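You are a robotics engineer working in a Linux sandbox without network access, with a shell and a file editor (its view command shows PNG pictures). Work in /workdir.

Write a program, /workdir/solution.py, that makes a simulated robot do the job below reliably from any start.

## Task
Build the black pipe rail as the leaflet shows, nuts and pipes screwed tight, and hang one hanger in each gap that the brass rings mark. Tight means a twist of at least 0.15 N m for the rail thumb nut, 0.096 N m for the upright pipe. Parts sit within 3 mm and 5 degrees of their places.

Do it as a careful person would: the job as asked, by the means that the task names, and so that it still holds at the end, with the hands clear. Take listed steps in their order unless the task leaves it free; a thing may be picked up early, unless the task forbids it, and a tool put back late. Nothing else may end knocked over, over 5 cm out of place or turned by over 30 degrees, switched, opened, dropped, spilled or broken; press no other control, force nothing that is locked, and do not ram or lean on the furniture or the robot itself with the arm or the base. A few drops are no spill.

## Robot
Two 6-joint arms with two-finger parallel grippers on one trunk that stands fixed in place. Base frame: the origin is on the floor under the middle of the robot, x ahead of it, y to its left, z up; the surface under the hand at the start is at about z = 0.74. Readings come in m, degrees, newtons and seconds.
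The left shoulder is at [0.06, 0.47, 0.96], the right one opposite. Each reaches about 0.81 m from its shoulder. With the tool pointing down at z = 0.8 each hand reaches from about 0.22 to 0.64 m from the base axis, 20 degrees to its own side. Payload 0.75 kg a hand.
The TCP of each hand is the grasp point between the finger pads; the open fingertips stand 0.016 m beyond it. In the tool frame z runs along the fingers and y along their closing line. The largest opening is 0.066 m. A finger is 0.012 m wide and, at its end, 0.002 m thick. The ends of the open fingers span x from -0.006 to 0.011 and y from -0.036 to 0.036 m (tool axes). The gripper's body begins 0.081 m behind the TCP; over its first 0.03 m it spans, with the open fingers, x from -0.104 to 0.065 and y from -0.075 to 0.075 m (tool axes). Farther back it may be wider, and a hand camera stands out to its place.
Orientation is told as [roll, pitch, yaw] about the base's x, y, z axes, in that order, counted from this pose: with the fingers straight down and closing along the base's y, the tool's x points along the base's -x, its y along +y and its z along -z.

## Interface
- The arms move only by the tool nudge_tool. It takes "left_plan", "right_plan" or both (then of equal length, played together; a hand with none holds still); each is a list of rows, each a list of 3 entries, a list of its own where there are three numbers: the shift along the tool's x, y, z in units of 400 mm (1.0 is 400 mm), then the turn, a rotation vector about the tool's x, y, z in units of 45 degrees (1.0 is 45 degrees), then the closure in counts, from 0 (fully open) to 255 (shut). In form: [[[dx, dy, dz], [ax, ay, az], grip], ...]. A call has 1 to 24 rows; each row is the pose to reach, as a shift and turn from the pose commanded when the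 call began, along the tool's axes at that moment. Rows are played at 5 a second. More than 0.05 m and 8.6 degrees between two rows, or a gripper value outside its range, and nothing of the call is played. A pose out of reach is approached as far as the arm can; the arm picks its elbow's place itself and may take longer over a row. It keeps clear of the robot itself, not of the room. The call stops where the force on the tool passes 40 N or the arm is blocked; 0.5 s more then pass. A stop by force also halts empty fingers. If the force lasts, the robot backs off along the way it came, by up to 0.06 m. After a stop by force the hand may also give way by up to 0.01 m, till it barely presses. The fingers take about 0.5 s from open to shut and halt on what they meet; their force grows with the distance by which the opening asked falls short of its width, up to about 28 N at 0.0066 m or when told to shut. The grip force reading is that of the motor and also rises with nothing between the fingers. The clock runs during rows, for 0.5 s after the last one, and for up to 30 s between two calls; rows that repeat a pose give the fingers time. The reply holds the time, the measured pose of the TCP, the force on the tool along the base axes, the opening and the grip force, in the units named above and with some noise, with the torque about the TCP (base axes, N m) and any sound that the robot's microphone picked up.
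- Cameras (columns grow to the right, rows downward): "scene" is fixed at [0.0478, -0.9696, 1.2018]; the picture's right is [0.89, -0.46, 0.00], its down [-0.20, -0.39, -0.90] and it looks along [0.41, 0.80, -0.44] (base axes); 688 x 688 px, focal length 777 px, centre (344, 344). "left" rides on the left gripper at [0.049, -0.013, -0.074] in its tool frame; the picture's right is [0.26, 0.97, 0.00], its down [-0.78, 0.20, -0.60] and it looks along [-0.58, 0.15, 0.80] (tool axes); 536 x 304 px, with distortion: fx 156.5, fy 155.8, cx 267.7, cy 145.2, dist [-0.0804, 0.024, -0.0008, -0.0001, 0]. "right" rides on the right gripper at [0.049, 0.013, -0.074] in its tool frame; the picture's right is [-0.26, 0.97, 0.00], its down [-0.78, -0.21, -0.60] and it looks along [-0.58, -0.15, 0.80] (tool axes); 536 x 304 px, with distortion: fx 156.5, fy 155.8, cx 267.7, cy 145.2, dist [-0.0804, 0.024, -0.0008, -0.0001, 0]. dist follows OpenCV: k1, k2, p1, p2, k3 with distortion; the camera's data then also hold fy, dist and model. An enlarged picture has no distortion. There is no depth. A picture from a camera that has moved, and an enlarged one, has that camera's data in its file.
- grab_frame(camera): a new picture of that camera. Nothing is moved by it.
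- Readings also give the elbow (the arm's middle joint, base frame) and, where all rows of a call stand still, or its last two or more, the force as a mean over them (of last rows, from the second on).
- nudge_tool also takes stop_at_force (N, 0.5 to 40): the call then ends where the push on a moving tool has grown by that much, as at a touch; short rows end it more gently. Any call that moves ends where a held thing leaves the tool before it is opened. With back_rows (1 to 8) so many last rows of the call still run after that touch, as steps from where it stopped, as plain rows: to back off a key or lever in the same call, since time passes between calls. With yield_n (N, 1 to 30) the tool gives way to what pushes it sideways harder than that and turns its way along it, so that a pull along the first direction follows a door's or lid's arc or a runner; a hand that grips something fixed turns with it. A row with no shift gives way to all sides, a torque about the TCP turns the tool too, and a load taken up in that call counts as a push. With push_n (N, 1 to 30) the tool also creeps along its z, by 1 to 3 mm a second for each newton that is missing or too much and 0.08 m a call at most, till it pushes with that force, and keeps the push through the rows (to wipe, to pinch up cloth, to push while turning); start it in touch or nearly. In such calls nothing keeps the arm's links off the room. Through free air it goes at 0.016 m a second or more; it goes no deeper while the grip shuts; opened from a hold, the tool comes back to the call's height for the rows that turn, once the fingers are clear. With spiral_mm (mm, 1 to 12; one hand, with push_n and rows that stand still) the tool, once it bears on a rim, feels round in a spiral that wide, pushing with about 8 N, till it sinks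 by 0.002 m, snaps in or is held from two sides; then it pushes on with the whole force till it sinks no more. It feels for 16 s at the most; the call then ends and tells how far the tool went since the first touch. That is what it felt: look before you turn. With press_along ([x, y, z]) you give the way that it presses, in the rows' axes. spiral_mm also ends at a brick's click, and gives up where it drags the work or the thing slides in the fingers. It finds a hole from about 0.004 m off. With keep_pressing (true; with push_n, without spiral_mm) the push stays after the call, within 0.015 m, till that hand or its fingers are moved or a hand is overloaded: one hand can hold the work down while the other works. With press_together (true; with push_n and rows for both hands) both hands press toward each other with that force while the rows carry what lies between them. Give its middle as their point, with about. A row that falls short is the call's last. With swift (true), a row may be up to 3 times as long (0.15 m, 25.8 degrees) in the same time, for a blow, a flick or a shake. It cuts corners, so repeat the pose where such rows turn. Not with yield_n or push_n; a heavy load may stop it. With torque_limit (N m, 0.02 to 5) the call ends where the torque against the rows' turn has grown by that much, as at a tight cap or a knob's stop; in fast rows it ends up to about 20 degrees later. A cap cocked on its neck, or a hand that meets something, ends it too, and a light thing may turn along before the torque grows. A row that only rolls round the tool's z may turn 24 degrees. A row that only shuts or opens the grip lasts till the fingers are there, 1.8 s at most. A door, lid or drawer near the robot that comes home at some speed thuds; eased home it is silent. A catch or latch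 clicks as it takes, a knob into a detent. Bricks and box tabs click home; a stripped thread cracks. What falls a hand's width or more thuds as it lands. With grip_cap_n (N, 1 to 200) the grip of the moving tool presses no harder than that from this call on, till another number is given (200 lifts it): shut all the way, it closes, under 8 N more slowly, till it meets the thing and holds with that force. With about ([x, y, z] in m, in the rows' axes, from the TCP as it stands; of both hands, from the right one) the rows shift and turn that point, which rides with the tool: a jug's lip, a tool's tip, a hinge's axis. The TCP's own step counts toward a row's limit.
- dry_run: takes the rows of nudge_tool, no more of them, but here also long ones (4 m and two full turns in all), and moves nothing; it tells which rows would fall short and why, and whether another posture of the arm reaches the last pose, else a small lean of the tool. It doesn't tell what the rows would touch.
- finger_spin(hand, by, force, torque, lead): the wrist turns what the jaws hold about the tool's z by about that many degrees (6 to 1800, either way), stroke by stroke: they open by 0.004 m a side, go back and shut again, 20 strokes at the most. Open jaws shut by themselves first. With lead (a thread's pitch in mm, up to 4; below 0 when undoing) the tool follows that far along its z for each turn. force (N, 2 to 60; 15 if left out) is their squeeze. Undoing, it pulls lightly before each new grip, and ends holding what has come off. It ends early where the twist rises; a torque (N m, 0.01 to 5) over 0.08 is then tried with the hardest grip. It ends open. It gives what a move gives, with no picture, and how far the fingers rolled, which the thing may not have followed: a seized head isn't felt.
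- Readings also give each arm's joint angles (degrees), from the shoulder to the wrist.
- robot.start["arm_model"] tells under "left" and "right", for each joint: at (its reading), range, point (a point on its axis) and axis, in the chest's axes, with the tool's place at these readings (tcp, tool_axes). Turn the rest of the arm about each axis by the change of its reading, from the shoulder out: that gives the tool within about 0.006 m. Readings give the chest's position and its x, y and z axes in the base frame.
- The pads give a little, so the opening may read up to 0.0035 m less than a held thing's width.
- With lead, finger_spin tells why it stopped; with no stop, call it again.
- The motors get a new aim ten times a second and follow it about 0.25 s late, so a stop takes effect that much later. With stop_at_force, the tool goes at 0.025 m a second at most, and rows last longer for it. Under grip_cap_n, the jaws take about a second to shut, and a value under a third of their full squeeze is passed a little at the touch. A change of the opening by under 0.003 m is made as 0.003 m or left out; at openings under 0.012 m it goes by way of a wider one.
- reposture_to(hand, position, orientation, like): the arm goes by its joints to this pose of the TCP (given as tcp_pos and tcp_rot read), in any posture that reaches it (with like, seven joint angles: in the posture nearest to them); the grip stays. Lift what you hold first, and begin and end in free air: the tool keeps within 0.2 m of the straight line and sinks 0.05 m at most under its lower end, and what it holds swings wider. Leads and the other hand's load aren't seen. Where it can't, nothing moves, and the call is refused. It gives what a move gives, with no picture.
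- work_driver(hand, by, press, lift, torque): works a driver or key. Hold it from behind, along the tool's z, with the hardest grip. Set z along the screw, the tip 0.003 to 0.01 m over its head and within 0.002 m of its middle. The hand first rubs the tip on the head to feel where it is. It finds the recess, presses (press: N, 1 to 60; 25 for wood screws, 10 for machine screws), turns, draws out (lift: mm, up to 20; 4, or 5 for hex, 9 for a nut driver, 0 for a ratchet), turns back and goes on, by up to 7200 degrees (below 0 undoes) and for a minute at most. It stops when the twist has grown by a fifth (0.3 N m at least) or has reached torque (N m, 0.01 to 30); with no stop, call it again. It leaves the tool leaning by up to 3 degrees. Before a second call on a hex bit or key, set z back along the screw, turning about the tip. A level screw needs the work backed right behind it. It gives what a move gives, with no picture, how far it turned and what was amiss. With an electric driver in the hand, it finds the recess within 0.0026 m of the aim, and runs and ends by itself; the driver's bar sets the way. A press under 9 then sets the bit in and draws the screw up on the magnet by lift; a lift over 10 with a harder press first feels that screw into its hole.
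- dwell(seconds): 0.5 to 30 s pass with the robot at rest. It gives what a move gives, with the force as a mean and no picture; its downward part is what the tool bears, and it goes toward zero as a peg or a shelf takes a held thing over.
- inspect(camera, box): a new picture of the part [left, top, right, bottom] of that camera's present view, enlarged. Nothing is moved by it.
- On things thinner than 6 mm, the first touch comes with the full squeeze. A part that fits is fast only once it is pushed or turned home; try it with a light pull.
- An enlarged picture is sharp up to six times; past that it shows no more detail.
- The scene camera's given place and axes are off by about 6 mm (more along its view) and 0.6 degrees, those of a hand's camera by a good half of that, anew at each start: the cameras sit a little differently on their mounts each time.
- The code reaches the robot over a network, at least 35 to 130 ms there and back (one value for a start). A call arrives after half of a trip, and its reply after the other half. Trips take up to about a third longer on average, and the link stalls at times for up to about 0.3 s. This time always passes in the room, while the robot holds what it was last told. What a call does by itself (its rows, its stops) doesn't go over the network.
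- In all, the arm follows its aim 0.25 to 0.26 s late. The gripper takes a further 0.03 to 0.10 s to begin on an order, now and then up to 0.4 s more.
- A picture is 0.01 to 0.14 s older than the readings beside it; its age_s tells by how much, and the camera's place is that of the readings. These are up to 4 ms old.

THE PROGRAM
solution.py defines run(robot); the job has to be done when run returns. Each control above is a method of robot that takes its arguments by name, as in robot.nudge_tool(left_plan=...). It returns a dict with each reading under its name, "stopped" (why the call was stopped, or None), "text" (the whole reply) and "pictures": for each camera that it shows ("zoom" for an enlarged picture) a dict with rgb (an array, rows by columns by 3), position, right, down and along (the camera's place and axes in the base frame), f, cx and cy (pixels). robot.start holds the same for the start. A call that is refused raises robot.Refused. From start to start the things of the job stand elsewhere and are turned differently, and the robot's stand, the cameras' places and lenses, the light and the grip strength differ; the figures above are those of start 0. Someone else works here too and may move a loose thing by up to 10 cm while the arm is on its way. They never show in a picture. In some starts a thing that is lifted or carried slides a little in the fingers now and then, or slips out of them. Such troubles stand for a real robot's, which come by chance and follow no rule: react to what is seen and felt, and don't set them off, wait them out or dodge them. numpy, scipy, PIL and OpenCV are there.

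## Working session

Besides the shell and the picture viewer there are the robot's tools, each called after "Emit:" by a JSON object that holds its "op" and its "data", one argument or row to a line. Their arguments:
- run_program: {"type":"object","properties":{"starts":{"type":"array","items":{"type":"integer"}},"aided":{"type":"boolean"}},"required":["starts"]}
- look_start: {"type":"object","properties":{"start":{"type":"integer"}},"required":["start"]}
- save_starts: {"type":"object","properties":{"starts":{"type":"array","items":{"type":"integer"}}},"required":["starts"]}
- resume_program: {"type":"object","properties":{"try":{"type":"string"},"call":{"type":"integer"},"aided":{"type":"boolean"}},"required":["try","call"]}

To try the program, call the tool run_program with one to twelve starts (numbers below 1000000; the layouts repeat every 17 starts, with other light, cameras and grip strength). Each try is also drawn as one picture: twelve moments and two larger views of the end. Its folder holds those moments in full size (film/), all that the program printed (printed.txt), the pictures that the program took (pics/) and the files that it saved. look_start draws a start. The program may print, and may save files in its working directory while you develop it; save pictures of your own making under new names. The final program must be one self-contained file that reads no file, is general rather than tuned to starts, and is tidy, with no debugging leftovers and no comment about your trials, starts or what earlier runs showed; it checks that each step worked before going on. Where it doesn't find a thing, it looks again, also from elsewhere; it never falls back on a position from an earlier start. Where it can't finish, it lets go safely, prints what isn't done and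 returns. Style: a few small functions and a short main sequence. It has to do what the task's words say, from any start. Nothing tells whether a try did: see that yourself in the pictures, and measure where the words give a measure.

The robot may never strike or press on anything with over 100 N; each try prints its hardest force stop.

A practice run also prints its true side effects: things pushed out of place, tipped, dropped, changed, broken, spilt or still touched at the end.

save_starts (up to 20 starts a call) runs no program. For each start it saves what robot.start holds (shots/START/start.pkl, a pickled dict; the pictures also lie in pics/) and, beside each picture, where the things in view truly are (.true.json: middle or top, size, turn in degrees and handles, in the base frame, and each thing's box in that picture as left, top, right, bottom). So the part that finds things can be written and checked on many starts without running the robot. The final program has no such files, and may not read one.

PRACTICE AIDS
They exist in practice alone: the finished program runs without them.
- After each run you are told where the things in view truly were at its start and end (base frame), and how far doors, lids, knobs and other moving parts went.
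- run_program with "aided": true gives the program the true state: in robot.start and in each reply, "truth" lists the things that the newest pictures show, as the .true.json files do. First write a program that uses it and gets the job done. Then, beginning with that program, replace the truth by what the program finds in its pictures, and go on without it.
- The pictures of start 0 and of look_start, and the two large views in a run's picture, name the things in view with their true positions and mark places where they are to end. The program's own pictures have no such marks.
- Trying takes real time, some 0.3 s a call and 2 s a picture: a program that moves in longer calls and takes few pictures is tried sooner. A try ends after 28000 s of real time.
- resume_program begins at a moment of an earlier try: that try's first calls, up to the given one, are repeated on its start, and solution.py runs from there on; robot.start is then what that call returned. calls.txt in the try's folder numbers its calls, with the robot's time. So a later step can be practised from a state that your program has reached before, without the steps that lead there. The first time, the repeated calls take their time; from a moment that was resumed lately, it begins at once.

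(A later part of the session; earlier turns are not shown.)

```bash
cd /workdir/dev; cat drag.py; grep -h "TROUBLE\|FAILED" ../runs/061*/out.txt
```

```text
from see import *

# ---------------------------------------------------------------- planning how to slide the base; a place is its x, y and yaw

def turned(vectors, yaw):
    c, s = np.cos(yaw * DEG), np.sin(yaw * DEG)
    return np.stack([vectors[..., 0] * c - vectors[..., 1] * s, vectors[..., 0] * s + vectors[..., 1] * c], -1)


def overreach(places, arm, points, reach, yaws, edge):
    """By how many metres the base at these places would be out of reach, turned away, too near, or have feet off the table."""
    yaw = (places[:, 2] + 90) % 180 - 90
    over = [norm(places[:, :2] + turned(np.array(point), yaw) - arm.pivots[0, :2], axis=1) - reach for point in points]
    post = places[:, 0] - POST * np.cos(yaw * DEG)
    foot = post - 0.018 - 0.045 * abs(np.sin(yaw * DEG))
    over += [0.003 * (yaws[0] - yaw), 0.003 * (yaw - yaws[1]), 0.265 - post, 3 * (edge + 0.016 - foot)]
    return np.maximum(over, 0).sum(0)


def trailed(places, moves):
    """Where the base comes to lie by the moves, each a point of the base and the shift of that point."""
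    lever, shifts = turned(moves[:, :2], places[:, 2]), moves[:, 2:]
    swing = lever[:, 0] * shifts[:, 1] - lever[:, 1] * shifts[:, 0]
    yaw = places[:, 2] + swing / (0.145 ** 2 + (lever ** 2).sum(1)) / DEG
    return np.c_[places[:, :2] + lever + shifts - turned(moves[:, :2], yaw), yaw]


def plan_slide(obstacles, base, handles, shoulder, reach, misplaced):
    """The moves by the handles that leave the base least misplaced, brush few things and stretch the arm little beyond reach."""
    brushed = np.array([box_sums(obstacles, 0.34, 0.14, yaw) + 0.1 * box_sums(obstacles, 0.37, 0.17, yaw)
                        for yaw in range(0, 180, 2)], np.float32)

    def toll(places):
        i, j = np.clip((places[:, :2] - AREA[0, 0]) / CELL + 0.5, 0, np.array(obstacles.shape) - 1).astype(int).T
        return 1 + 3e4 * brushed[np.round(places[:, 2] / 2).astype(int) % 90, i, j]
    moves = np.array([(*handle, *turned(np.array([0.016, 0]), way)) for handle in handles for way in range(0, 360, 30)])
    places, spent, plans = np.array([[*base[:2, 3], yaw_of(base)]]), np.zeros(1), np.zeros((1, 0), int)
    best = (np.inf, [])
    for _ in range(40):
        total = spent + 2e4 * misplaced(places) + 30 * toll(places)
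        best = min(best, (total.min(), list(plans[total.argmin()])))
        kept = np.argsort(total)[:2500]
        before, move = np.repeat(kept, len(moves)), np.tile(np.arange(len(moves)), len(kept))
        grip = places[before, :2] + turned(moves[move, :2], places[before, 2]) - shoulder
        places, stretch = trailed(places[before], moves[move]), np.maximum(norm(grip, axis=1), norm(grip + moves[move, 2:], axis=1))
        change = np.minimum(600 * norm(moves[plans[before, -1]] - moves[move], axis=1), 25) if plans.size else 120
        spent = spent[before] + toll(places) + change + (75 * np.maximum(stretch - reach, 0)) ** 3
        order = np.argsort(spent)
        cells = np.round(np.c_[places / (0.008, 0.008, 4), move // 12][order]) @ (1, 1e3, 1e6, 1e9)
        kept = order[np.unique(cells, return_index=True)[1]]
        places, spent, plans = places[kept], spent[kept], np.c_[plans[before[kept]], move[kept]]
    return moves[best[1]]


def first_pull(base, plan, trail):
    """The base's poses along as much of the plan as one grip can do, and further by the share of a move that the soft arm trails."""
    moves = plan[np.cumsum(norm(plan - plan[0], axis=1) > 0.0165) == 0][:7]
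    places = [np.array([[*base[:2, 3], yaw_of(base)]])]
    for move in np.r_[moves, moves[-1:] * (1, 1, trail, trail)]:
        places.append(trailed(places[-1], move[None]))
    return [pose(x, y, base[2, 3], yaw=yaw) for x, y, yaw in np.concatenate(places)]


def stud_holds(arm, path, stud):
    """The tool's poses that take a stud along the path: the fingers close along the pull and lean as far as the reach needs."""
    points = np.array([apply(T, (*stud, 0)) for T in path])
    stretch = norm(points[:, :2] - arm.pivots[0, :2], axis=1).max()
    tilt, heading = np.arcsin(np.clip((stretch - 0.53) / 0.21, 0, 0.6)) / DEG, arm.heading(points[0])
    turn = (np.arctan2(*(points[-1] - points[0])[1::-1]) / DEG - heading) % 180 - 90
    hand = hand_pose(0, 0, (13 + tilt / 6) * MM, heading, tilt) @ pose(yaw=-turn) @ pose(-3 * MM, 0, -10 * MM)
    return [pose(*point) @ hand for point in points]


def brace_holds(arm, path, end):
    """The tool's poses that take the brace along the path, with the hand's long side toward the farther pipe."""
    return [T @ hand_pose(end[0] / 2, 0, 54 * MM, 180 * (end[0] > 0)) for T in path]


Handles = namedtuple("Handles", "points holds opening trail")
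STUDS = Handles(np.array([(x, y) for x in (-POST, POST) for y in (-STUD, STUD)]), stud_holds, 26, 0.4)
BRACE_ENDS = Handles(np.array([(-0.06, 0), (0.06, 0)]), brace_holds, 60, 1.0)


def pull(arm, holds, opening):
    """Grips at the first pose and moves through the others, higher outward since the soft arm sinks. Tells whether the grip held."""
    outward = unit(holds[-1][:2, 3] - holds[0][:2, 3]) @ unit(holds[0][:2, 3] - arm.pivots[0, :2])
    arm.grip(opening)
    arm.travel(arm.drawn_in(above(holds[0], 40)), 0.96)
    arm.arrive(holds[0], (1.5, 2, 3))
    if arm.grip(0) > 3:
        g=arm.gap  #D
        arm.follow([arm.reaching(above(hold, 5 * outward), arm.angles) for hold in holds[1:]], may_stop=True)
        print('  pulled',((arm.tool-holds[-1])[:3,3]*1e3).round(),arm.force,'gap',g,arm.gap)  #D
    held = arm.gap > 3 * MM
    arm.grip(opening, leading=0)
    arm.move(arm.drawn_in(above(arm.tool, 40)))
    arm.grip(OPEN)
    return held
TROUBLE call 1330 Trouble('stopped in row 14 (right hand): the held thing left the tool') play < follow < move < travel < carry < enter < put < fit_part
TROUBLE call 1601 Trouble('the right hand does not reach [0.52 0.03 0.8 ]') reaching < clears_body < best_of < reach_for < take < fetch < put < fit_part
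TROUBLE call 2068 Trouble('the right hand does not reach [0.52 0.03 0.8 ]') reaching < clears_body < best_of < reach_for < take < fetch < put < fit_part
TROUBLE call 2148 Trouble('the right hand does not reach [0.52 0.03 0.8 ]') reaching < clears_body < best_of < reach_for < take < fetch < put < fit_part
FAILED 9 a pipe
TROUBLE call 374 Trouble('the flange is no longer where it was') reach_for < take < fetch < put < fit_part
TROUBLE call 1917 Trouble('the left hand does not reach [0.24 0.2  0.8 ]') reaching < clears_body < hanger_grip < fetch_hanger < hang
TROUBLE call 1937 Trouble('the left hand does not reach [0.23 0.2  0.8 ]') reaching < clears_body < hanger_grip < fetch_hanger < hang
TROUBLE call 1957 Trouble('the left hand does not reach [0.23 0.2  0.8 ]') reaching < clears_body < hanger_grip < fetch_hanger < hang
TROUBLE call 1977 Trouble('the left hand does not reach [0.23 0.2  0.8 ]') reaching < clears_body < hanger_grip < fetch_hanger < hang
FAILED 16 a hanger
TROUBLE call 243 Trouble('stopped in row 17 (right hand): the held thing left the tool') play < follow < move < travel < carry < enter < put < fit_part
TROUBLE call 650 Trouble('stopped in row 8 (right hand): the held thing left the tool') play < follow < move < travel < carry < enter < put < fit_part
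TROUBLE call 1232 Trouble('the right hand does not reach [ 0.39 -0.22  0.79]') reaching < step < lower < reach_for < take < fetch < put < fit_part
TROUBLE call 1238 Trouble('the right hand does not reach [ 0.37 -0.23  1.05]') reaching < path_to < move < travel < withdraw < recover
TROUBLE call 1316 Trouble('the right hand does not reach [ 0.39 -0.21  0.97]') reaching < path_to < move < travel < reach_for < take < fetch < put < fit_part
TROUBLE call 2302 Trouble('stopped in row 5 (left hand): the held thing left the tool') play < follow < move < seize < take_left < fetch_rail < put_rail < fit_rail
TROUBLE call 2383 Trouble('the rail is not on the pipes') straighten_rail < fit_rail
TROUBLE call 2429 Trouble('the rail is not to be seen') find_rail < fetch_rail < put_rail < fit_rail
TROUBLE call 2473 Trouble('the rail is not to be seen') find_rail < fetch_rail < put_rail < fit_rail
FAILED 15 the top rail
TROUBLE call 1399 Trouble('the collar is not in the hand') seize < take < fetch < put < fit_part
TROUBLE call 2182 Trouble('the hanger is no longer where it was') fetch_hanger < hang
TROUBLE call 896 Trouble('the nut is no longer where it was') reach_for < take < fetch < put < fit_part
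TROUBLE call 805 Trouble('the part has left the hand') in_hand < put < fit_part
TROUBLE call 991 Trouble('the nut is not where it was left') regrip < screw < fit_part
```

```bash
cd /workdir/dev; cat see.py; cat geo.py
```

```text
from arm import *

# ---------------------------------------------------------------- finding things

def SEEN(arm,*a): getattr(arm.robot,'seen',lambda *a:0)(*a)  #D
CELL = 2 * MM
AREA = np.stack(np.meshgrid(np.arange(0.16, 0.70, CELL), np.arange(-0.70, 0.50, CELL), indexing="ij"), -1)


def top_view(picture, z):
    """What the picture shows on the level z of the work area, as multiples of the table's colour; NaN where unseen."""
    points = np.dstack([AREA, np.full(AREA.shape[:2], z)])
    colours = cv2.remap(picture.rgb, picture.pixels(points).astype(np.float32), None, cv2.INTER_LINEAR) + 4.0
    seen = picture.shows(points.reshape(-1, 3)).reshape(AREA.shape[:2])
    green = (colours[..., 1] - colours[..., 0])[seen]
    table = np.median(colours[seen][green >= np.percentile(green, 85)], axis=0)
    return np.where(seen[..., None], colours / table, np.nan)


def warmth(colours):
    return (colours[..., 0] - colours[..., 2]) / (colours[..., 0] + colours[..., 2])


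def oak(colours):
    return np.clip((warmth(colours) - 0.21) / 0.05, -1, 1)


def brass(colours):
    return np.maximum(warmth(colours) - 0.25, 0) / 0.15


def black(colours):
    return np.clip((0.6 - colours.max(-1)) / 0.15, -1, 1)


def bare(colours):
    return (colours[..., 0] < 1.07 * colours[..., 1]) & (colours[..., 1] > 0.45)


# A look is a patch of colour and the parts that it may be, each with the way that it rests and the turns to try.
# A part counts as found with the least share of its edges, if it comes out no further than play off the floor.
Look = namedtuple("Look", "cue floor heights size yaws least parts play", defaults=[[], 0.012])
ANY_WAY, ROUND, UPRIGHT = range(-90, 90, 5), range(0, 360, 15), pose()
BASE_LOOK = Look(oak, TABLE + BOARD, [0], (0.34, 0.14), ANY_WAY, 0.75)
RAIL_LOOK = Look(black, TRAY, [0.028], (0.27, 0.018), ANY_WAY, 0.45)
STANDING = [Look(oak, TRAY + 0.014, [0.01], (0.296, 0.044), ANY_WAY, 0.8, [("brace", UPRIGHT, (-2, 0, 2))]),
            Look(black, TRAY, [0.005], (0.066, 0.066), [0], 0.6, [("flange", UPRIGHT, ANY_WAY)]),
            Look(black, TRAY, [0.035, 0.09, 0.145], (0.014, 0.014), [0], 0.6, [("pipe", UPRIGHT, [0])], 0.006),
            Look(brass, TRAY, [0.013], (0.02, 0.02), [0], 0.7, [("collar", UPRIGHT, [0]), ("nut", UPRIGHT, [0])])]
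FALLEN = [STANDING[0]._replace(floor=TRAY + 0.007, least=0.55),
          Look(black, TRAY, [0.012], (0.066, 0.066), [0], 0.5, [("flange", UPRIGHT, ANY_WAY)]
               + [("flange", pose(z=0.01, pitch=18) @ pose(yaw=yaw), ROUND) for yaw in range(0, 180, 30)]),
          Look(black, TRAY, [0.008], (0.15, 0.017), ANY_WAY, 0.6, [("pipe", pose(-0.075, 0, 0.0084, pitch=90), range(-4, 5, 2))]),
          STANDING[3]._replace(least=0.62)]
TUMBLES = [pose(pitch=pitch, yaw=yaw) @ pose(z=-10 * MM) for pitch in range(50, 181, 13)
           for yaw in np.linspace(0, 360, int(26 * np.sin(pitch * DEG)) + 1, endpoint=False)]


def beyond_box(points, length, width):
    return np.maximum(abs(points[..., 0]) - length / 2, abs(points[..., 1]) - width / 2)


def cells_in(T):
    """The cells of the work area in the frame T."""
    return (AREA - T[:2, 3]) @ T[:2, :2]


def box_sums(values, length, width, yaw):
    """For each cell, the sum of the values under a box round it, in square metres."""
    n = int(np.hypot(length, width) / 2 / CELL)
    near = np.dstack(np.mgrid[-n:n + 1, -n:n + 1]) * CELL @ pose(yaw=yaw)[:2, :2]
    box = np.clip(0.5 - beyond_box(near, length, width) / CELL, 0, 1)
    return cv2.filter2D(values, -1, box * length * width / box.sum(), borderType=cv2.BORDER_REPLICATE)


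def standout(values, length, width, yaw, rim=0.024):
    """For each cell, by how much the values under a box exceed those round the box."""
    inner, outer = (box_sums(values, length + more, width + more, yaw) for more in (0, rim))
    return inner / (length * width) - (outer - inner) / (rim * (length + width + rim))


def spots(picture, look, where=True):
    """Yields the rough poses at which a part's colour stands out, the surest first."""
    levels = [np.nan_to_num(look.cue(top_view(picture, look.floor + height))) for height in look.heights]
    table = np.array([np.min([standout(level, *look.size, yaw) for level in levels], axis=0) for yaw in look.yaws]) * where
    while table.max() > 0.6:
        k, i, j = np.unravel_index(table.argmax(), table.shape)
        T = pose(*AREA[i, j], look.floor, yaw=look.yaws[k])
        yield T
        table[:, beyond_box(cells_in(T), *look.size) < look.size[1] / 2] = 0


def spot_base(picture, work=BASE):
    """The base as one picture shows it, or None."""
    for T in spots(picture, BASE_LOOK):
        T, share = refine([picture], Shape(PLANK.edges, solids=work.solids), T, (15, 15, 15, 3, 3, 3), (12, 8, 6, 4, 3, 2))
        if share > BASE_LOOK.least:
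            return T
    return None


def bare_table(pictures):
    return np.any([bare(top_view(picture, TABLE + 3 * MM)) for picture in pictures], axis=0)


def clutter(pictures, base):
    """1 for each cell where no picture shows the bare table or the base, and the x of the table's near edge."""
    table = bare_table(pictures)
    edge = AREA[np.argmax(table[:, abs(AREA[0, :, 1] + 0.15) < 0.15].mean(1) > 0.35), 0, 0]
    free = table | (beyond_box(cells_in(base), 0.352, 0.152) < 0)
    free = np.where(AREA[..., 0] < edge + 3 * CELL, AREA[..., 0] > max(edge - 0.015, 0.205), free)
    return cv2.morphologyEx(1.0 - free, cv2.MORPH_OPEN, np.ones((5, 5))), edge


def hand_pose(x, y, z, yaw=0.0, tilt=0.0, roll=0.0):
    """The fingers point down, tilted away from the camera's side; at yaw 0 they close along y."""
    return pose(x, y, z, roll, -tilt, yaw) @ DOWN


def views_over(arm, base, aside, lean, count=8):
    """Poses within reach, turned in all sorts of ways, with the camera above the base or that far toward the shoulder."""
    random, views = np.random.default_rng(0), []
    for easing in np.linspace(0, 1, 5000):
        leaning = len(views) * 2.4 + random.normal() * (10 * aside + 3 * easing)
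        T = hand_pose(0, 0, 0, random.uniform(-180, 180), lean * np.cos(leaning) - 10, 1.1 * lean * np.sin(leaning))
        eye = apply(base, [random.uniform(-0.12, 0.12), 0, random.uniform(0.25, 0.31)])
        eye[:2] += random.uniform(0.5, 1) * (aside + 0.2 * easing) * unit(arm.pivots[0, :2] - eye[:2])
        T[:3, 3] = eye - (T @ arm.mount)[:3, 3]
        ends = apply(inv(T @ arm.mount) @ base, [(0.15, 0, 0), (-0.15, 0, 0)])
        in_view = (abs(ends[:, 0]) < 1.2 * ends[:, 2]) & (abs(ends[:, 1] / ends[:, 2] + 0.45) < 0.4)
        angles = arm.angles_for(T) if in_view.any() and T[0, 3] < 0.54 and T[2, 3] > 0.94 + aside / 8 else None
        if angles is not None and angles[2] > 25 and abs(angles[3]) < 60:
            views.append((angles[5], T))
        if len(views) == count:
            break
    return [T for _, T in sorted(views, key=lambda view: view[0])]


def facing(point, eye):
    """A pose at the point whose z looks at the eye."""
    T = pose(*point)
    T[:3, :3] = Rotation.align_vectors([eye - point], [(0, 0, 1)])[0].as_matrix()
    return T


def sight_ends(arm, work, base):
    """Close pictures of the work's ends, each with the work's pose as the camera has it."""
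    whole = arm.look()
    if work is BASE:
        T = spot_base(whole)
    else:
        T = fit([whole], work, base, 50, range(-8, 9, 2), (8, 8, 15, 5, 5, 3), facing(apply(base, (0, 0, 0.04)), whole.camera[:3, 3]))[0]
    points = np.zeros((0, 3)) if T is None else whole.edges(work, T)[0]
    ends = [points[end * points[:, 0] > 0.07] for end in (1, -1)]
    pictures = [arm.look(apply(T, end), 15 * MM) for end in ends if len(end) > 20]
    if not pictures:
        return []
    T, share = refine(pictures, work, T, (8, 8, 8, 3, 3, 2), (10, 6, 4, 3, 2))
    SEEN(arm,pictures[0],work,T,share)  #D
    return [(picture, inv(picture.camera) @ T) for picture in pictures if share > 0.58]


def sight_fingers(arm):
    """A picture of the open fingers, their edges, and the tool's pose as the camera has it."""
    tips = join(finger(side, arm.gap)[0] for side in (1, -1))
    picture = arm.look(apply(arm.tool, [(0, 0.04, 0.02), (0, -0.04, 0.02), (0, 0, -0.02)]))
    picture.screen = Shape()
    T, share = refine([picture], tips, search([picture], tips, arm.tool, (12, 12, 12), step=0.8), (2, 2, 2, 0.3, 0.3, 0.3))
    SEEN(arm,picture,tips,T,share)  #D
    arm.errors[6:9] += to_vector(inv(T) @ arm.tool)[:3]
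    return picture, tips, inv(picture.camera) @ T


def fit_errors(arm, tips, sightings, work, base):
    """Sets the arm's errors so that all pictures agree. Gives the base's pose."""
    pictures = [tips[0]] + [picture for picture, _ in sightings]
    shapes = [tips[1]] + [work] * len(sightings)
    poses = [tips[0].camera @ tips[2]] + [picture.camera @ T for picture, T in sightings]
    poses[1:] = [T @ pose(yaw=180 * (T[:2, 0] @ base[:2, 0] < 0)) for T in poses[1:]]

    def place(x):
        for picture in pictures:
            picture.camera = arm.camera(picture.angles, x[:12])
        return [arm.chain(tips[0].angles + x[:6])[0]] + [base @ pose(*x[12:15], yaw=x[15])] * len(sightings)

    x = np.zeros(16)
    for reaches in ((300, 30, 8), (6,), (4,), (3,)):
        pairs = [match(*triple, reaches[-1]) for triple in zip(pictures, shapes, poses)]
        weights = np.concatenate([pair[3] for pair in pairs])

        def misses(x):
            return np.concatenate([((picture.pixels(apply(T, points)) - uv) * n).sum(1)
                                   for picture, T, (points, uv, n, _) in zip(pictures, place(x), pairs)])
        for reach in reaches:
            x, cov = adjust(misses, weights, x, np.r_[ERROR_SPREAD, 0.03, 0.03, 1 * MM, 3], reach)
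        poses = place(x)
    arm.errors = x[:12]
    e=x[:12].copy(); e[6:]*=np.repeat([1e3,1/DEG],3); print('cal',len(sightings),np.percentile(abs(misses(x))[weights>.5],[50,75,90]).round(2),e.round(2),(x[12:]*[1e3,1e3,1e3,1]).round(1))  #D
    return poses[1]


def calibrate(arm, work, base, aside=0.0, lean=25):
    """Looks at the work from many sides to learn the arm's errors. Gives the base's pose as this arm has it."""
    sightings, tips = [], None
    for view in views_over(arm, base, aside, lean):
        arm.travel(view, 0.94 + aside / 4)
        tips = tips or sight_fingers(arm)
        sightings += sight_ends(arm, work, base)
    if len(sightings) < 7:
        raise Trouble("the base is not seen well")
    return fit_errors(arm, tips, sightings, work, pose(*base[:2, 3], TABLE + BOARD, yaw=yaw_of(base)))


SURVEY = [(0.36, -0.08, 15), (0.36, -0.28, 15), (0.52, -0.24, -30), (0.44, -0.48, -30), (0.36, -0.40, 15),
          (0.24, -0.52, 105), (0.36, -0.52, 105), (0.48, -0.52, 105), (0.40, -0.12, 105)]


def fit(pictures, shape, guess, span, turns=(0,), spread=(5, 5, 5, 3, 3, 4), pivot=None):
    """The shape's pose within span mm of the guess and the share of its edges found. Span, turns and spread go by the pivot's axes."""
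    inner = np.eye(4) if pivot is None else inv(pivot) @ guess
    T = search(pictures, shape.at(inner), guess @ inv(inner), span * np.array([1, 1, 0]), turns)
    T, share = refine(pictures, shape.at(inner), T, spread, (10, 6, 4, 3, 2, 2))
    return T @ inner, share


def sight(arm, shape, guess, span=12, details=None, load=Shape(), **options):
    """Takes a close picture of the shape, or one of each set of points in details, and fits it there."""
    pictures = [arm.look(apply(guess, points), (span + 3) * MM, load) for points in details or [shape.points()]]
    T, share = fit(pictures, shape, guess, span, **options)
    for k,p in enumerate(pictures): SEEN(arm,p,shape,T,share,k+1-len(pictures))  #D
    return T, share


def aboard(base, T, margin=0.0):
    return beyond_box(apply(inv(base), T[:3, 3]), 0.34, 0.14) < margin


def middle_of(name, T):
    return apply(T, SHAPES[name].points().mean(0) * (0, 0, 1))


def inside(shape, name, T):
    return shape.distance(apply(T, [(0, 0, SHAPES[name].points()[:, 2].max() / 2)])) < 4 * MM


def identify(pictures, look, guess):
    """The part that best fits close pictures of the spot: its share of edges found, its name and its pose."""
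    found = []
    for name, rest, turns in look.parts:
        T, share = fit(pictures, SHAPES[name], guess @ rest, 12, turns, (5, 5, 5, 4, 4, 6), guess)
        found.append((share * (abs((T - guess @ rest)[2, 3]) < look.play), name, T))
        if found[-1][0] > 0.75:
            break
    return max(found, key=lambda candidate: candidate[0])


def yellow(picture, points):
    """Up to 1 for each point at which a close picture shows brass, down to -1 where it shows something else."""
    colours = cv2.remap(cv2.GaussianBlur(picture.rgb, (0, 0), 1), picture.pixels(points).astype(np.float32), None, cv2.INTER_LINEAR)
    _, g, b = cv2.split(colours + 4.0)
    cue = cv2.morphologyEx(np.clip(((g - b) / (g + b) - 0.3) / 0.04, -1, 1), cv2.MORPH_CLOSE, np.ones((5, 5)))
    return cue * picture.shows(points.reshape(-1, 3)).reshape(cue.shape)


def silhouette(pictures, shape, middle, span):
    """The tumbled pose within span mm of the middle at which the shape covers most brass, and how many square mm that is."""
    shifts, table = (np.indices([2 * span + 1] * 3).reshape(3, -1).T - span) * MM, 0
    for picture in pictures:
        eye = picture.camera[:3, 3]
        plane = facing(middle, eye)
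        cells = apply(plane, np.dstack([*np.mgrid[-40:41, -40:41], np.zeros((81, 81))]) * MM)
        cue, behind = yellow(picture, cells), (1.1 * cells - 0.1 * eye)[20:61, 20:61].reshape(-1, 3)
        local = shifts @ plane[:3, :3]
        i, j = np.round(40 + local[:, :2] / MM / (1 - local[:, 2:] / norm(eye - middle))).astype(int).T
        masks = [1.0 * shape.at(pose(*middle) @ T).hides(behind, eye).reshape(41, 41) for T in TUMBLES]
        table += np.array([cv2.filter2D(cue, -1, mask)[i, j] for mask in masks])
    tumble, shift = np.unravel_index(table.argmax(), table.shape)
    return pose(*middle + shifts[shift]) @ TUMBLES[tumble], table.max() / len(pictures)


def identify_tumbled(pictures, names, guess):
    """Of the small parts with these names, the one whose outline best fits the brass at the spot: that area, its name and its pose."""
    found = []
    for name in names:
        T, _ = silhouette(pictures, SHAPES[name], apply(guess, (0, 0, 0.013)), 16)
        T, area = silhouette(pictures, SHAPES[name], middle_of(name, T), 3)
        found.append((area, name, refine(pictures, SHAPES[name], T, (2, 2, 2, 8, 8, 0.1), (4, 3, 2, 2))[0]))
    return max(found, key=lambda candidate: candidate[0])


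def unknown_spots(picture, look, base, known):
    """Yields the spots near the camera that the shape known() does not account for."""
    eye = picture.camera[:3, 3]
    away = norm(AREA - eye[:2], axis=-1)
    for guess in spots(picture, look, (away < 0.25) & (away > max(look.heights) / 2) & (AREA[..., 0] > 0.2) & (AREA[..., 1] < 0.08)):
        raised = pose(*(base[2, 3] - look.floor) * (eye - guess[:3, 3]) / (eye[2] - look.floor)) @ guess
        guess = raised if aboard(base, raised) and look.cue is not oak else guess
        if not known().hides(apply(guess, [(0, 0, look.heights[0] - 2 * MM)]), eye)[0]:
            yield guess


def find_base(arm, work, guess):
    """Looks for the base from above, first where it was. Of its two like poses, gives the one nearer to the guess."""
    for x, y, yaw in [(*guess[:2, 3], (yaw_of(guess) + 145) % 180 - 40), (0.38, -0.14, 0), (0.42, -0.16, 105), (0.4, -0.3, 105)]:
        arm.travel(arm.drawn_in(hand_pose(x, y, 1.02, yaw, -5)), 1.02)
        T = spot_base(arm.look(), work)
        if T is not None:
            T = pose(*T[:2, 3], guess[2, 3], yaw=yaw_of(T) + 180 * (T[:2, 0] @ guess[:2, 0] < 0))
            return level(refine([arm.look(apply(T, PLANK.points()))], work, T, (8, 8, 0.5, 0.05, 0.05, 3), (12, 8, 6, 4, 3, 2))[0])
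    raise Trouble("the base is not to be seen")
from collections import Counter, namedtuple

import cv2
import numpy as np
from numpy.linalg import inv, norm
from scipy.spatial import ConvexHull
from scipy.spatial.distance import cdist
from scipy.spatial.transform import Rotation

MM = 0.001
DEG = np.pi / 180


# ---------------------------------------------------------------- poses

def pose(x=0.0, y=0.0, z=0.0, roll=0.0, pitch=0.0, yaw=0.0):
    """A 4 x 4 pose from metres and degrees about the fixed x, y and z axes."""
    T = np.eye(4)
    T[:3, :3] = Rotation.from_euler("xyz", [roll, pitch, yaw], degrees=True).as_matrix()
    T[:3, 3] = x, y, z
    return T


def from_vector(v):
    """A pose from a shift and a rotation vector."""
    T = np.eye(4)
    T[:3, :3] = cv2.Rodrigues(np.array(v[3:], float))[0]
    T[:3, 3] = v[:3]
    return T


def to_vector(T):
    return np.r_[T[:3, 3], Rotation.from_matrix(T[:3, :3]).as_rotvec()]


def apply(T, points):
    return np.asarray(points) @ T[:3, :3].T + T[:3, 3]


def unit(v):
    return v / (norm(v, axis=-1, keepdims=True) + 1e-12)


def yaw_of(T):
    return np.arctan2(T[1, 0], T[0, 0]) / DEG


def level(T):
    return pose(*T[:3, 3], yaw=yaw_of(T))


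def above(T, mm):
    return pose(z=mm * MM) @ T


DOWN = pose(pitch=180)


# ---------------------------------------------------------------- shapes

class Shape:
    """Edges, rods whose outline depends on the eye, and convex solids that hide things.

    An edge is a point, its tangent and, if it shows only against the background, the normals of its two faces."""

    def __init__(self, edges=(), rods=(), solids=()):
        self.edges = np.reshape(edges, (-1, 4, 3))
        self.rods = list(rods)
        self.solids = list(solids)

    def __add__(self, other):
        return Shape(np.r_[self.edges, other.edges], self.rods + other.rods, self.solids + other.solids)

    def at(self, T):
        edges = self.edges @ T[:3, :3].T + np.outer([1, 0, 0, 0], T[:3, 3])
        return Shape(edges, [(apply(T, axis), r) for axis, r in self.rods], [planes @ inv(T) for planes in self.solids])

    def outline(self, eye):
        """All edge points and tangents for an eye, hidden ones included."""
        edges = [self.edges[((eye - self.edges[:, :1]) * self.edges[:, 2:]).sum(2).prod(1) <= 0, :2]]
        for axis, r in self.rods:
            along = unit(axis[-1] - axis[0])
            out = eye - axis[0] - (eye - axis[0]) @ along * along
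            c = min(r / norm(out), 1.0)
            for side in (1, -1):
                rim = r * (c * unit(out) + side * np.sqrt(1 - c * c) * np.cross(along, unit(out)))
                edges.append(np.stack([axis + rim, np.broadcast_to(along, axis.shape)], 1))
        edges = np.concatenate(edges)
        return edges[:, 0], edges[:, 1]

    def points(self):
        """Points all over the shape."""
        return self.outline(np.array([1.0, 1.0, 9.0]))[0]

    def distance(self, points):
        """How near the nearest of the points comes to the solids."""
        return min((points @ planes[:, :3].T + planes[:, 3]).max(1).min() for planes in self.solids)

    def hides(self, points, eye):
        """Which of the points lie behind one of the solids."""
        hidden = np.zeros(len(points), bool)
        rays = unit(eye - points)
        for planes in self.solids:
            depth = points @ planes[:, :3].T + planes[:, 3] + 0.1 * MM
            slope = rays @ planes[:, :3].T + 1e-12
            enter = np.where(slope < 0, -depth / slope, 0).max(1)
            leave = np.where(slope > 0, -depth / slope, np.inf).min(1)
            hidden |= np.minimum(leave, norm(eye - points, axis=1)) > np.maximum(enter, 0)
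        return hidden


def solid(corners):
    return Shape(solids=[np.unique(ConvexHull(np.array(corners) * MM).equations.round(9), axis=0)])


def line(*corners, step=3, face=0):
    """Straight edges through the corners; like all shapes, given in mm. They may run round a face that looks up (1) or down (-1)."""
    edges = []
    for a, b in zip(np.array(corners[:-1], float), np.array(corners[1:], float)):
        n = max(round(norm(b - a) / step), 1)
        normals = (0, 0, face), np.cross(b - a, (0, 0, face))
        edges += [(MM * (a + (b - a) * (k + 0.5) / n), unit(b - a), *normals) for k in range(n)]
    return Shape(edges)


def circle(r, z, x=0, y=0, n=48):
    a = np.arange(n) * 2 * np.pi / n
    c, s = np.cos(a), np.sin(a)
    return Shape(np.stack([MM * np.c_[x + r * c, y + r * s, z + 0 * c], np.c_[-s, c, 0 * c], *np.zeros((2, n, 3))], 1))


def rod(r, z0, z1, x=0, y=0, n=10):
    """An upright cylinder without its rims."""
    axis = MM * np.c_[np.full(n, x), np.full(n, y), z0 + (z1 - z0) * (np.arange(n) + 0.5) / n]
    return Shape(rods=[(axis, r * MM)]) + solid([p for z in (z0, z1) for p in circle(r, z, x, y, 24).edges[:, 0] / MM])


def plank(length, width, thickness, step):
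    """A board with its top at z = 0 and the edges of that top."""
    top = [(length / 2 * i, width / 2 * j, 0) for i, j in ((1, 1), (-1, 1), (-1, -1), (1, -1), (1, 1))]
    return line(*top, step=step, face=1) + solid(top + [(x, y, -thickness) for x, y, _ in top])


def strip(right, left, thickness):
    """A flat strip about z = 0 between two chains of corners."""
    edges = [line(*[(x, y, face * thickness / 2) for x, y in chain[::face]], face=face)
             for chain in (right, left[::-1]) for face in (1, -1)]
    return join(edges + [solid([(x, y, z * thickness / 2) for x, y in right[k:k + 2] + left[k:k + 2] for z in (1, -1)])
                         for k in range(len(right) - 1)])


def join(shapes):
    return sum(shapes, Shape())


# ---------------------------------------------------------------- pictures

class Picture:
    """An undistorted picture, the camera's pose, and what stands in its way (in the camera's frame)."""

    def __init__(self, shot, camera, screen=Shape()):
        self.rgb, self.camera, self.screen = shot["rgb"], camera, screen
        self.f, self.centre = shot["f"], np.array([shot["cx"], shot["cy"]]) - 0.5
        r, g, b = cv2.split(cv2.GaussianBlur(self.rgb.astype(np.float32), (0, 0), 0.8))
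        grey = 0.3 * r + 0.59 * g + 0.11 * b
        colour = cv2.merge([grey, 1.5 * (r - g), 0.75 * ((r + g) / 2 - b)])
        scale = 8 * (cv2.dilate(grey, np.ones((9, 9))) + 30)[..., None]
        gx, gy = cv2.Sobel(colour, -1, 1, 0) / scale, cv2.Sobel(colour, -1, 0, 1) / scale
        self.tensor = cv2.merge([(gx * gx).sum(2), (gx * gy).sum(2), (gy * gy).sum(2)])

    def pixels(self, points):
        local = (points - self.camera[:3, 3]) @ self.camera[:3, :3]
        return self.centre + self.f * local[..., :2] / np.maximum(local[..., 2:], 1e-4)

    def normals(self, points, tangents):
        t = unit(self.pixels(points + 0.1 * MM * tangents) - self.pixels(points))
        return np.stack([t[..., 1], -t[..., 0]], -1)

    def shows(self, points):
        uv = self.pixels(points)
        seen = ((uv > 2) & (uv < np.array(self.rgb.shape[1::-1]) - 3)).all(1)
        seen[seen] = ~self.screen.hides(apply(inv(self.camera), points[seen]), np.zeros(3))
        return seen

    def edges(self, shape, T):
        """The shape's edge points and tangents, in its own frame, that show with the shape at T."""
        eye = apply(inv(T), self.camera[:3, 3])
        points, tangents = shape.outline(eye)
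        seen = self.shows(apply(T, points))
        seen[seen] = ~shape.hides(points[seen], eye)
        return points[seen], tangents[seen]

    def contrast(self, uv, n):
        """How strong an edge with the normal n is at the pixels uv."""
        xx, xy, yy = np.moveaxis(cv2.remap(self.tensor, uv.astype(np.float32), None, cv2.INTER_LINEAR), -1, 0)
        across = xx * n[..., 0] ** 2 + 2 * xy * n[..., 0] * n[..., 1] + yy * n[..., 1] ** 2
        return np.sqrt(np.maximum(across - 3 * (xx + yy - across), 0))

    def nearest_edges(self, uv, n, reach):
        """The offset along n of the best edge near each pixel, and its weight."""
        d = np.arange(-reach - 1, reach + 1.1, 0.5)
        s = self.contrast(uv[:, None] + d[:, None] * n[:, None], n[:, None])
        before, here, after = s[:, :-2], s[:, 1:-1], s[:, 2:]
        weight = ((here > before) & (here >= after)) * edge_worth(here)
        best = np.arange(len(uv)), (weight * np.exp(-(d[1:-1] / reach) ** 2)).argmax(1)
        bend = np.minimum(before[best] - 2 * here[best] + after[best], -1e-9)
        return d[1:-1][best[1]] + np.clip(0.25 * (before[best] - after[best]) / bend, -0.5, 0.5), weight[best]


def edge_worth(contrast):
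    return contrast ** 2 / (contrast ** 2 + 0.03 ** 2)


def match(picture, shape, T, reach):
    """Pairs the shape's edge points with edges of the picture: points, pixels, normals and weights."""
    points, tangents = picture.edges(shape, T)
    if not len(points):
        return points, np.zeros((0, 2)), np.zeros((0, 2)), np.zeros(0)
    uv, n = picture.pixels(apply(T, points)), picture.normals(apply(T, points), tangents @ T[:3, :3].T)
    offset, weight = picture.nearest_edges(uv, n, reach)
    return points, uv + offset[:, None] * n, n, weight


def adjust(misses, weights, x, spread, reach):
    """Robust least squares of the pixel misses(x), with x held near zero by its spread. Gives x and its covariance."""
    for _ in range(3):
        r = misses(x)
        J = np.array([(misses(x + 1e-3 * step) - r) / 1e-3 for step in np.diag(spread)]).T
        w = 0.5 * weights / (1 + (3 * r / reach) ** 2) ** 2
        information = J.T @ (J * w[:, None]) + np.eye(len(x))
        x = x - spread * np.linalg.solve(information, J.T @ (w * r) + x / spread)
    return x, inv(information) * np.outer(spread, spread)


def refine(pictures, shape, guess, spread, reaches=(6, 4, 3, 2, 2)):
    """The pose near the guess at which the shape's edges lie on those of the pictures, and the share that do."""
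    x, spread = np.zeros(6), np.array(spread) * np.repeat([MM, DEG], 3)
    for reach in reaches:
        pairs = [match(picture, shape, guess @ from_vector(x), reach) for picture in pictures]
        weights = np.concatenate([pair[3] for pair in pairs])

        def misses(x):
            T = guess @ from_vector(x)
            return np.concatenate([((picture.pixels(apply(T, points)) - uv) * n).sum(1)
                                   for picture, (points, uv, n, _) in zip(pictures, pairs)])
        x, _ = adjust(misses, weights, x, spread, reach)
    return guess @ from_vector(x), (weights * (abs(misses(x)) < 1.2)).sum() / max(len(weights), 20)


def scores(picture, shape, T, shifts):
    """How well the shape fits the picture at T plus each of the shifts."""
    points, tangents = picture.edges(shape, T)
    if len(points) < 10:
        return np.zeros(len(shifts))
    points, tangents = apply(T, points), tangents @ T[:3, :3].T
    n = picture.normals(points, tangents)
    return np.concatenate([edge_worth(picture.contrast(picture.pixels(points + some[:, None]), n)).sum(1)
                           for some in np.array_split(shifts, len(shifts) // 4000 + 1)])


def search(pictures, shape, guess, span, turns=(0,), step=None):
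    """The best pose on a grid of shifts within span (mm along the guess's axes) and of turns about its z."""
    step = step or max(1.5 * norm(p.camera[:3, 3] - guess[:3, 3]) / p.f / MM for p in pictures)
    grid = np.meshgrid(*[np.arange(-(s // step), s // step + 1) * step * MM for s in span])
    shifts = np.stack(grid, -1).reshape(-1, 3) @ guess[:3, :3].T
    table = np.array([sum(scores(p, shape, guess @ pose(yaw=turn), shifts) for p in pictures) for turn in turns])
    turn, shift = np.unravel_index(table.argmax(), table.shape)
    return pose(*shifts[shift]) @ guess @ pose(yaw=turns[turn])
```

```bash
cd /workdir/dev; cat parts.py; cat off.py; cat rec.py; cat zs.py
```

```text
from geo import *

# ---------------------------------------------------------------- the parts, each with its origin under its middle

TABLE = 0.74
TRAY = 0.744
TRAY_RIM = 0.753
BOARD = 0.021
SEAT = 0.0012
THREAD = 0.0045
POST = 0.125
STUD = 0.028


def finger(side, gap):
    """One finger in the tool frame: the edges near its tip and its bulk."""
    def out(points):
        return [(x, side * (y + gap / 2 / MM), z) for x, y, z in points]
    blade = [(9.2, -0.3, 17), (-2.3, -0.3, 17), (9.2, 3, 17), (-2.3, 3, 17), (20, 4, -36), (20, 26, -36),
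             (-29, 6, -58), (-29, 34, -58)]
    root = [(x, y, z) for x, z in ((20, -36), (29, -48), (29, -58), (24, -80), (-29, -80), (-29, -58)) for y in (6, 35)]
    edges = line(*out([(8.2, 0, 16), (-1.6, 0, 16), (-14.3, 3.4, -20)]), step=2) + line(*out([(8.2, 2.3, 16), (15.6, 17.5, -20)]))
    return edges, solid(out(blade)) + solid(out(root))


def fingers(gap):
    return finger(1, gap)[1] + finger(-1, gap)[1]


def stud(x, y):
    return rod(3, 0, 20, x, y, n=8) + circle(2, 22.2, x, y, n=12)


PLANK = plank(339.4, 139.4, 20, step=6)
BASE = PLANK + join(stud(x, y) for x in (-125, 125) for y in (-28, 28))
FLANGE = (circle(38, 0) + circle(38, 5) + rod(38, 0, 5, n=2) + rod(13.9, 5, 17, n=4) + circle(13.9, 17, n=32)
          + circle(10.15, 17, n=32) + circle(3.55, 5, 0, 28, n=20) + circle(3.55, 5, 0, -28, n=20))
NUT = (circle(11.6, 21) + circle(3.3, 21, n=24) + rod(11.6, 10, 21, n=5) + circle(11.6, 10, n=32) + rod(7.9, 0, 10, n=4)
       + circle(7.9, 0, n=20) + circle(3.3, 0, n=12))
COLLAR = circle(12.85, 20) + circle(9.2, 20) + rod(12.85, 0, 20) + circle(12.85, 0, n=32)
PIPE = rod(8.4, 1.5, 148, n=30) + circle(6.9, 150, n=32) + circle(8.4, 1.5, n=20)
BRACE = (plank(295.7, 44, 10, step=5) + circle(9.6, 0, 125) + circle(9.6, 0, -125)).at(pose(z=10 * MM))
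SHAPES = {"flange": FLANGE, "nut": NUT, "pipe": PIPE, "collar": COLLAR, "brace": BRACE}
PALM = solid([(x, y, z) for x in (-104, 65) for y in (-75, 75) for z in (-81, -300)])
CAMERA = solid([(x, y, z) for x in (25, 75) for y in (-38, 38) for z in (-62, -100)])


def band(r, z0, z1, x=0):
    return rod(r, z0, z1, x, n=(z1 - z0 + 1) // 2) + circle(r, z0, x, n=24) + circle(r, z1, x, n=24)


RINGS = join(band(10.3, z - 1, z + 1) for z in range(-64, 65, 32))
TUBE = rod(8.4, -98, 98, n=50) + RINGS + join(band(13, z, z + 6) for z in (-104, 98)) + rod(11.4, -117, -104) + rod(11.4, 104, 117)
RAIL = TUBE.at(pose(z=28 * MM, pitch=90)) + band(13.8, 0, 14, 125) + band(13.8, 0, 14, -125)

ARC = np.linspace(-38, 180, 11) * DEG
BOW = strip([(-5, 49), (-69, 21), (-75, 14), (-75, 0), (75, 0), (75, 14), (69, 21), (5, 49)],
            [(0, 41), (-66, 14), (-68, 12), (-68, 6), (68, 6), (68, 12), (66, 14), (0, 41)], 5)
HOOK = strip([(5, 49), (3, 59.5), *zip(18 * np.cos(ARC), 87 + 18 * np.sin(ARC))],
             [(-5, 49), (-3, 63), *zip(12.5 * np.cos(ARC), 87 + 12.5 * np.sin(ARC))], 5)
HANGER = (BOW + HOOK).at(pose(roll=90))
"""offline: pictures of a run by call number"""
import pickle,glob,json,cv2,numpy as np
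from main import *
import rec
class Off:
    def __init__(s,run,state):
        s.d='/workdir/runs/'+run; s.L=pickle.load(open(s.d+'/log.pkl','rb')); s.job=pickle.load(open(f'{s.d}/state_{state}.pkl','rb'))
        s.z=sorted(glob.glob(s.d+'/pics/*zoom*.png'),key=lambda f:int(f.split('/')[-1].split('_')[0])); s.ins=[k for k,l in enumerate(s.L) if l[0]=='inspect']
    def pic(s,k,side='right',load=Shape()):
        arm=getattr(s.job,side); j=max(i for i in range(k) if side+'_tcp_pos' in s.L[i][2] and s.L[i][0]!='inspect'); arm.note(s.L[j][2]); arm.still=True
        f=s.z[s.ins.index(k)]; shot=json.load(open(f[:-4]+'.json')); shot['rgb']=cv2.imread(f)[...,::-1].copy()
        class R:
            def inspect(self,**kw): return {'pictures':{'zoom':shot}}
        arm.robot=R(); return arm.look(load=load)
"""dev helper: wraps the robot, keeps a log of calls in log.pkl, fit pictures in fits/, and job states for resuming"""
import time, pickle, os, cv2, numpy as np
from dbg import draw
class Rec:
    def __init__(s,robot):
        s._r=robot; s.log=[]; s.start=robot.start; s.Refused=robot.Refused; s.tag=None; s.n=0; s.t=0; s.note=''
        s._add('start',{},robot.start); os.makedirs('fits',exist_ok=True); s.fits=open('fits.txt','w')
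    def _add(s,name,kw,r):
        e={k:v for k,v in r.items() if k not in('pictures','truth')}
        if s.tag is not None or name=='start': e['pictures']={c:dict(p) for c,p in r.get('pictures',{}).items()}
        s.log.append((name,kw,e,s.tag)); s.t=r.get('time',s.t)
        odd=[l for l in r.get('text','').split('\n') if l and ('out of reach' in l or not l.startswith(("left","right","chest","time","stops so")))]
        if name not in('inspect','start','dry_run') and odd: print('  !',s.n,' '.join(odd).replace('; the commanded pose is now the measured one','').replace('stopped in row','row').replace(' hand out of reach, approached as far as the arm can',' SHORT').replace(' (right hand): the torque grew by the amount asked',' T')[:200])
    def seen(s,picture,shape,T,share,k=0):
        im=draw(picture,[(shape,T)],'%d %.2f'%(s.n+k,share),sc=1); cv2.imwrite('fits/%d.jpg'%(s.n+k),im[...,::-1])
        print(s.n+k,len(shape.edges),(T[:3,3]*1e3).round(1),'%.2f'%share,file=s.fits,flush=True)
    def __getattr__(s,name):
        if name.startswith('_'): raise AttributeError(name)
        f=getattr(s._r,name)
        def g(**kw):
            r=f(**kw); s.n+=1; s._add(name,kw,r); return r
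        return g
    def save(s): pickle.dump(s.log,open('log.pkl','wb'))
    def __reduce__(s): return (int,(s.n,))
def keep(job,label):
    r=job.right.robot; pickle.dump(job,open(f'state_{label}.pkl','wb')); print(f'== {label}: call {r.n} t={r.t:.0f} cpu={time.process_time():.0f} {time.strftime("%H:%M")}',flush=True)
def restore(robot,run,label):
    job=pickle.load(open(f'/workdir/runs/{run}/state_{label}.pkl','rb')); robot.n=job.right.robot; open('off','w').write(str(robot.n))
    job.right.robot=job.left.robot=robot; return job
def rebuilt(job,brace=True):
    from task import BASE,FLANGE,NUT,PIPE,COLLAR,BRACE,pose,POST,STUD,SEAT,MM
    S=BASE
    for e in(1,-1): S=S+FLANGE.at(pose(e*POST,0,SEAT))+NUT.at(pose(e*POST,STUD,SEAT+5*MM))+NUT.at(pose(e*POST,-STUD,SEAT+5*MM))+PIPE.at(pose(e*POST,0,SEAT+6*MM))+COLLAR.at(pose(e*POST,0,SEAT+17*MM))
    job.built=S+BRACE.at(pose(z=SEAT+37*MM))
"""zs.py RUN t0 t1 [step]: sheet of the pictures taken between two robot times"""
import sys,glob,cv2,os,json
from dbg import sheet
run=glob.glob('/workdir/runs/'+sys.argv[1]+'*')[0]; t0,t1=map(float,sys.argv[2:4]); W=int(os.environ.get('W',210))
calls=[l.split() for l in open(run+'/calls.txt')]; ins=[(int(c[0]),float(c[1])) for c in calls if c[3]=='inspect']
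z=sorted(glob.glob(run+'/pics/*zoom*.png'),key=lambda f:int(f.split('/')[-1].split('_')[0])); ims=[]
for (n,t),f in [(a,b) for a,b in zip(ins,z) if t0<=a[1]<=t1][::int(sys.argv[4]) if len(sys.argv)>4 else 1][:36]:
    im=cv2.imread(f)[...,::-1]; s=W/max(im.shape); im=cv2.resize(im,None,fx=s,fy=s,interpolation=cv2.INTER_AREA)
    cv2.putText(im,'%d %.0fs'%(n,t),(2,12),0,.4,(255,0,255)); ims.append(im)
print(len(ins),len(z),len(ims)); sheet(ims,int(os.environ.get('C',6)))
```

```bash
cd /workdir/runs/061_start216; sed -n '/>> 13/,$p' out.txt | cut -c1-200; tail -30 printed.txt | cut -c1-300
```

```text
>> 13 sliding the base within the left hand's reach
survey 
base [ 0.39 -0.2 ] -1 off 0.107 plan 111111
  pulled [  8. -15.   1.] [ -7.  -12.    0.4] gap 0.0432 0.0432
base [ 0.42 -0.12] 14 off 0.000 plan 
== 13: call 2236 t=2868 cpu=285 06:42
>> 14 finding the base with the left camera
cal 10 [0.56 1.14 1.71] [-0.17  0.08 -0.05 -0.26  0.58 -3.81  4.76 -0.59 -0.63  0.09  0.06 -0.21] [ 1.7 -0.1 -1.7 -0.4]
== 14: call 2284 t=2923 cpu=291 06:42
>> 15 the top rail
rail [418.8 264.9 743.7] 0.1 0.75
  near [ 0.2 -0.2  0.2  0.   0.1  0. ] 0.63
 0.5,0.2 0.5,0.6 1.3,1.1 0.9,0.9 0.8,0.5  ! 2302 row 5 (left hand): the held thing left the tool
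TROUBLE call 2302 Trouble('stopped in row 5 (left hand): the held thing left the tool') play < follow < move < seize < take_left < fetch_rail < put_rail < fit_rail
  watch [ 0.8  0.5  0.3  0.   0.  -0. ] 0.66
rail sits [ 2.  -2.6 -1.1 -1.8 -0.   0.1] 0.05
rail [418.3 216.9 729.6] -4.7 0.59
  near [ 0.4  0.5 -0.2  0.1 -0.2 -0.2] 0.58
 1.5,0.0 0.8,0.7 0.5,0.0 2.6,1.1 3.9,3.7  lifted 0.0163 [  7.6  -1.2 -10. ]
  watch [-0.  -0.3  0.5  0.   0.   0. ] 0.61
  watched [ 3.4 -3.2 -1.9  0.  -0.9  1. ] 0.63 at [ -8.   -5.3 172.7   0.7  -1.3  -0.2]
  watched [-0.2  0.3 -0.2  0.1  0.1  0.1] 0.65 at [ -0.5  -0.3 160.9  -0.    0.3   0. ]
  lower 16.8 left -2.2 owed -1.2 dF 1.3 [0.2 2.2 0.4]
  watched [ 0.1 -0.1  0.1  0.   0.1 -0. ] 0.68 at [  0.4   0.1 141.5   0.3   0.   -0.1]
  watch [ 0.2  0.3 -0.4  0.   0.  -0. ] 0.70
rail sits [-3.4  4.   0.2  0.5 -0.  -0.1] 0.08
TROUBLE call 2383 Trouble('the rail is not on the pipes') straighten_rail < fit_rail
  watch [ 0.7  0.5 -0.1  0.   0.  -0.1] 0.68
rail sits [-3.1  3.8  0.1  0.7  0.1  0.2] 0.07
rail [703.7 293.1 742.6] 0.2 0.16
rail [516.8  -3.1 743.8] 13.2 0.14
rail [414.2 284.8 745.8] -0.2 0.17
rail [690.3 282.6 743.8] 1.7 0.14
rail [617.2 423.6 744.8] -90.3 0.27
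rail [495.4  -6.9 742. ] 14.0 0.15
rail [526.2 -12.7 744.2] 14.6 0.16
rail [594.1 405.7 744.5] -87.9 0.12
rail [501.5  -9.4 745.3] 11.4 0.20
rail [691.8 296.8 742.8] 0.2 0.17
rail [525.1 -18.6 744.9] 19.2 0.18
rail [687.  305.  741.8] 2.4 0.17
TROUBLE call 2429 Trouble('the rail is not to be seen') find_rail < fetch_rail < put_rail < fit_rail
  watch [ 0.5  0.1 -0.   0.   0.  -0. ] 0.69
rail sits [-3.8  3.6 -0.2 -0.3  0.1 -0. ] 0.07
rail [704.5 293.2 742.4] 0.1 0.15
rail [517.7  -1.8 745. ] 11.8 0.12
rail [414.1 285.1 746.3] -0.2 0.16
rail [690.8 282.9 743.8] 2.2 0.14
rail [618.3 422.7 743.2] -89.8 0.30
rail [494.9  -6.5 742.7] 13.3 0.17
rail [524.8 -12.6 743.8] 14.5 0.16
rail [595.5 423.4 743.6] -89.9 0.11
rail [696.  295.8 743.1] 1.0 0.15
rail [502.2 -10.  745. ] 11.5 0.19
rail [549.6   9.4 743.7] 17.3 0.16
TROUBLE call 2473 Trouble('the rail is not to be seen') find_rail < fetch_rail < put_rail < fit_rail
FAILED 15 the top rail
FAILED 15 the top rail
```

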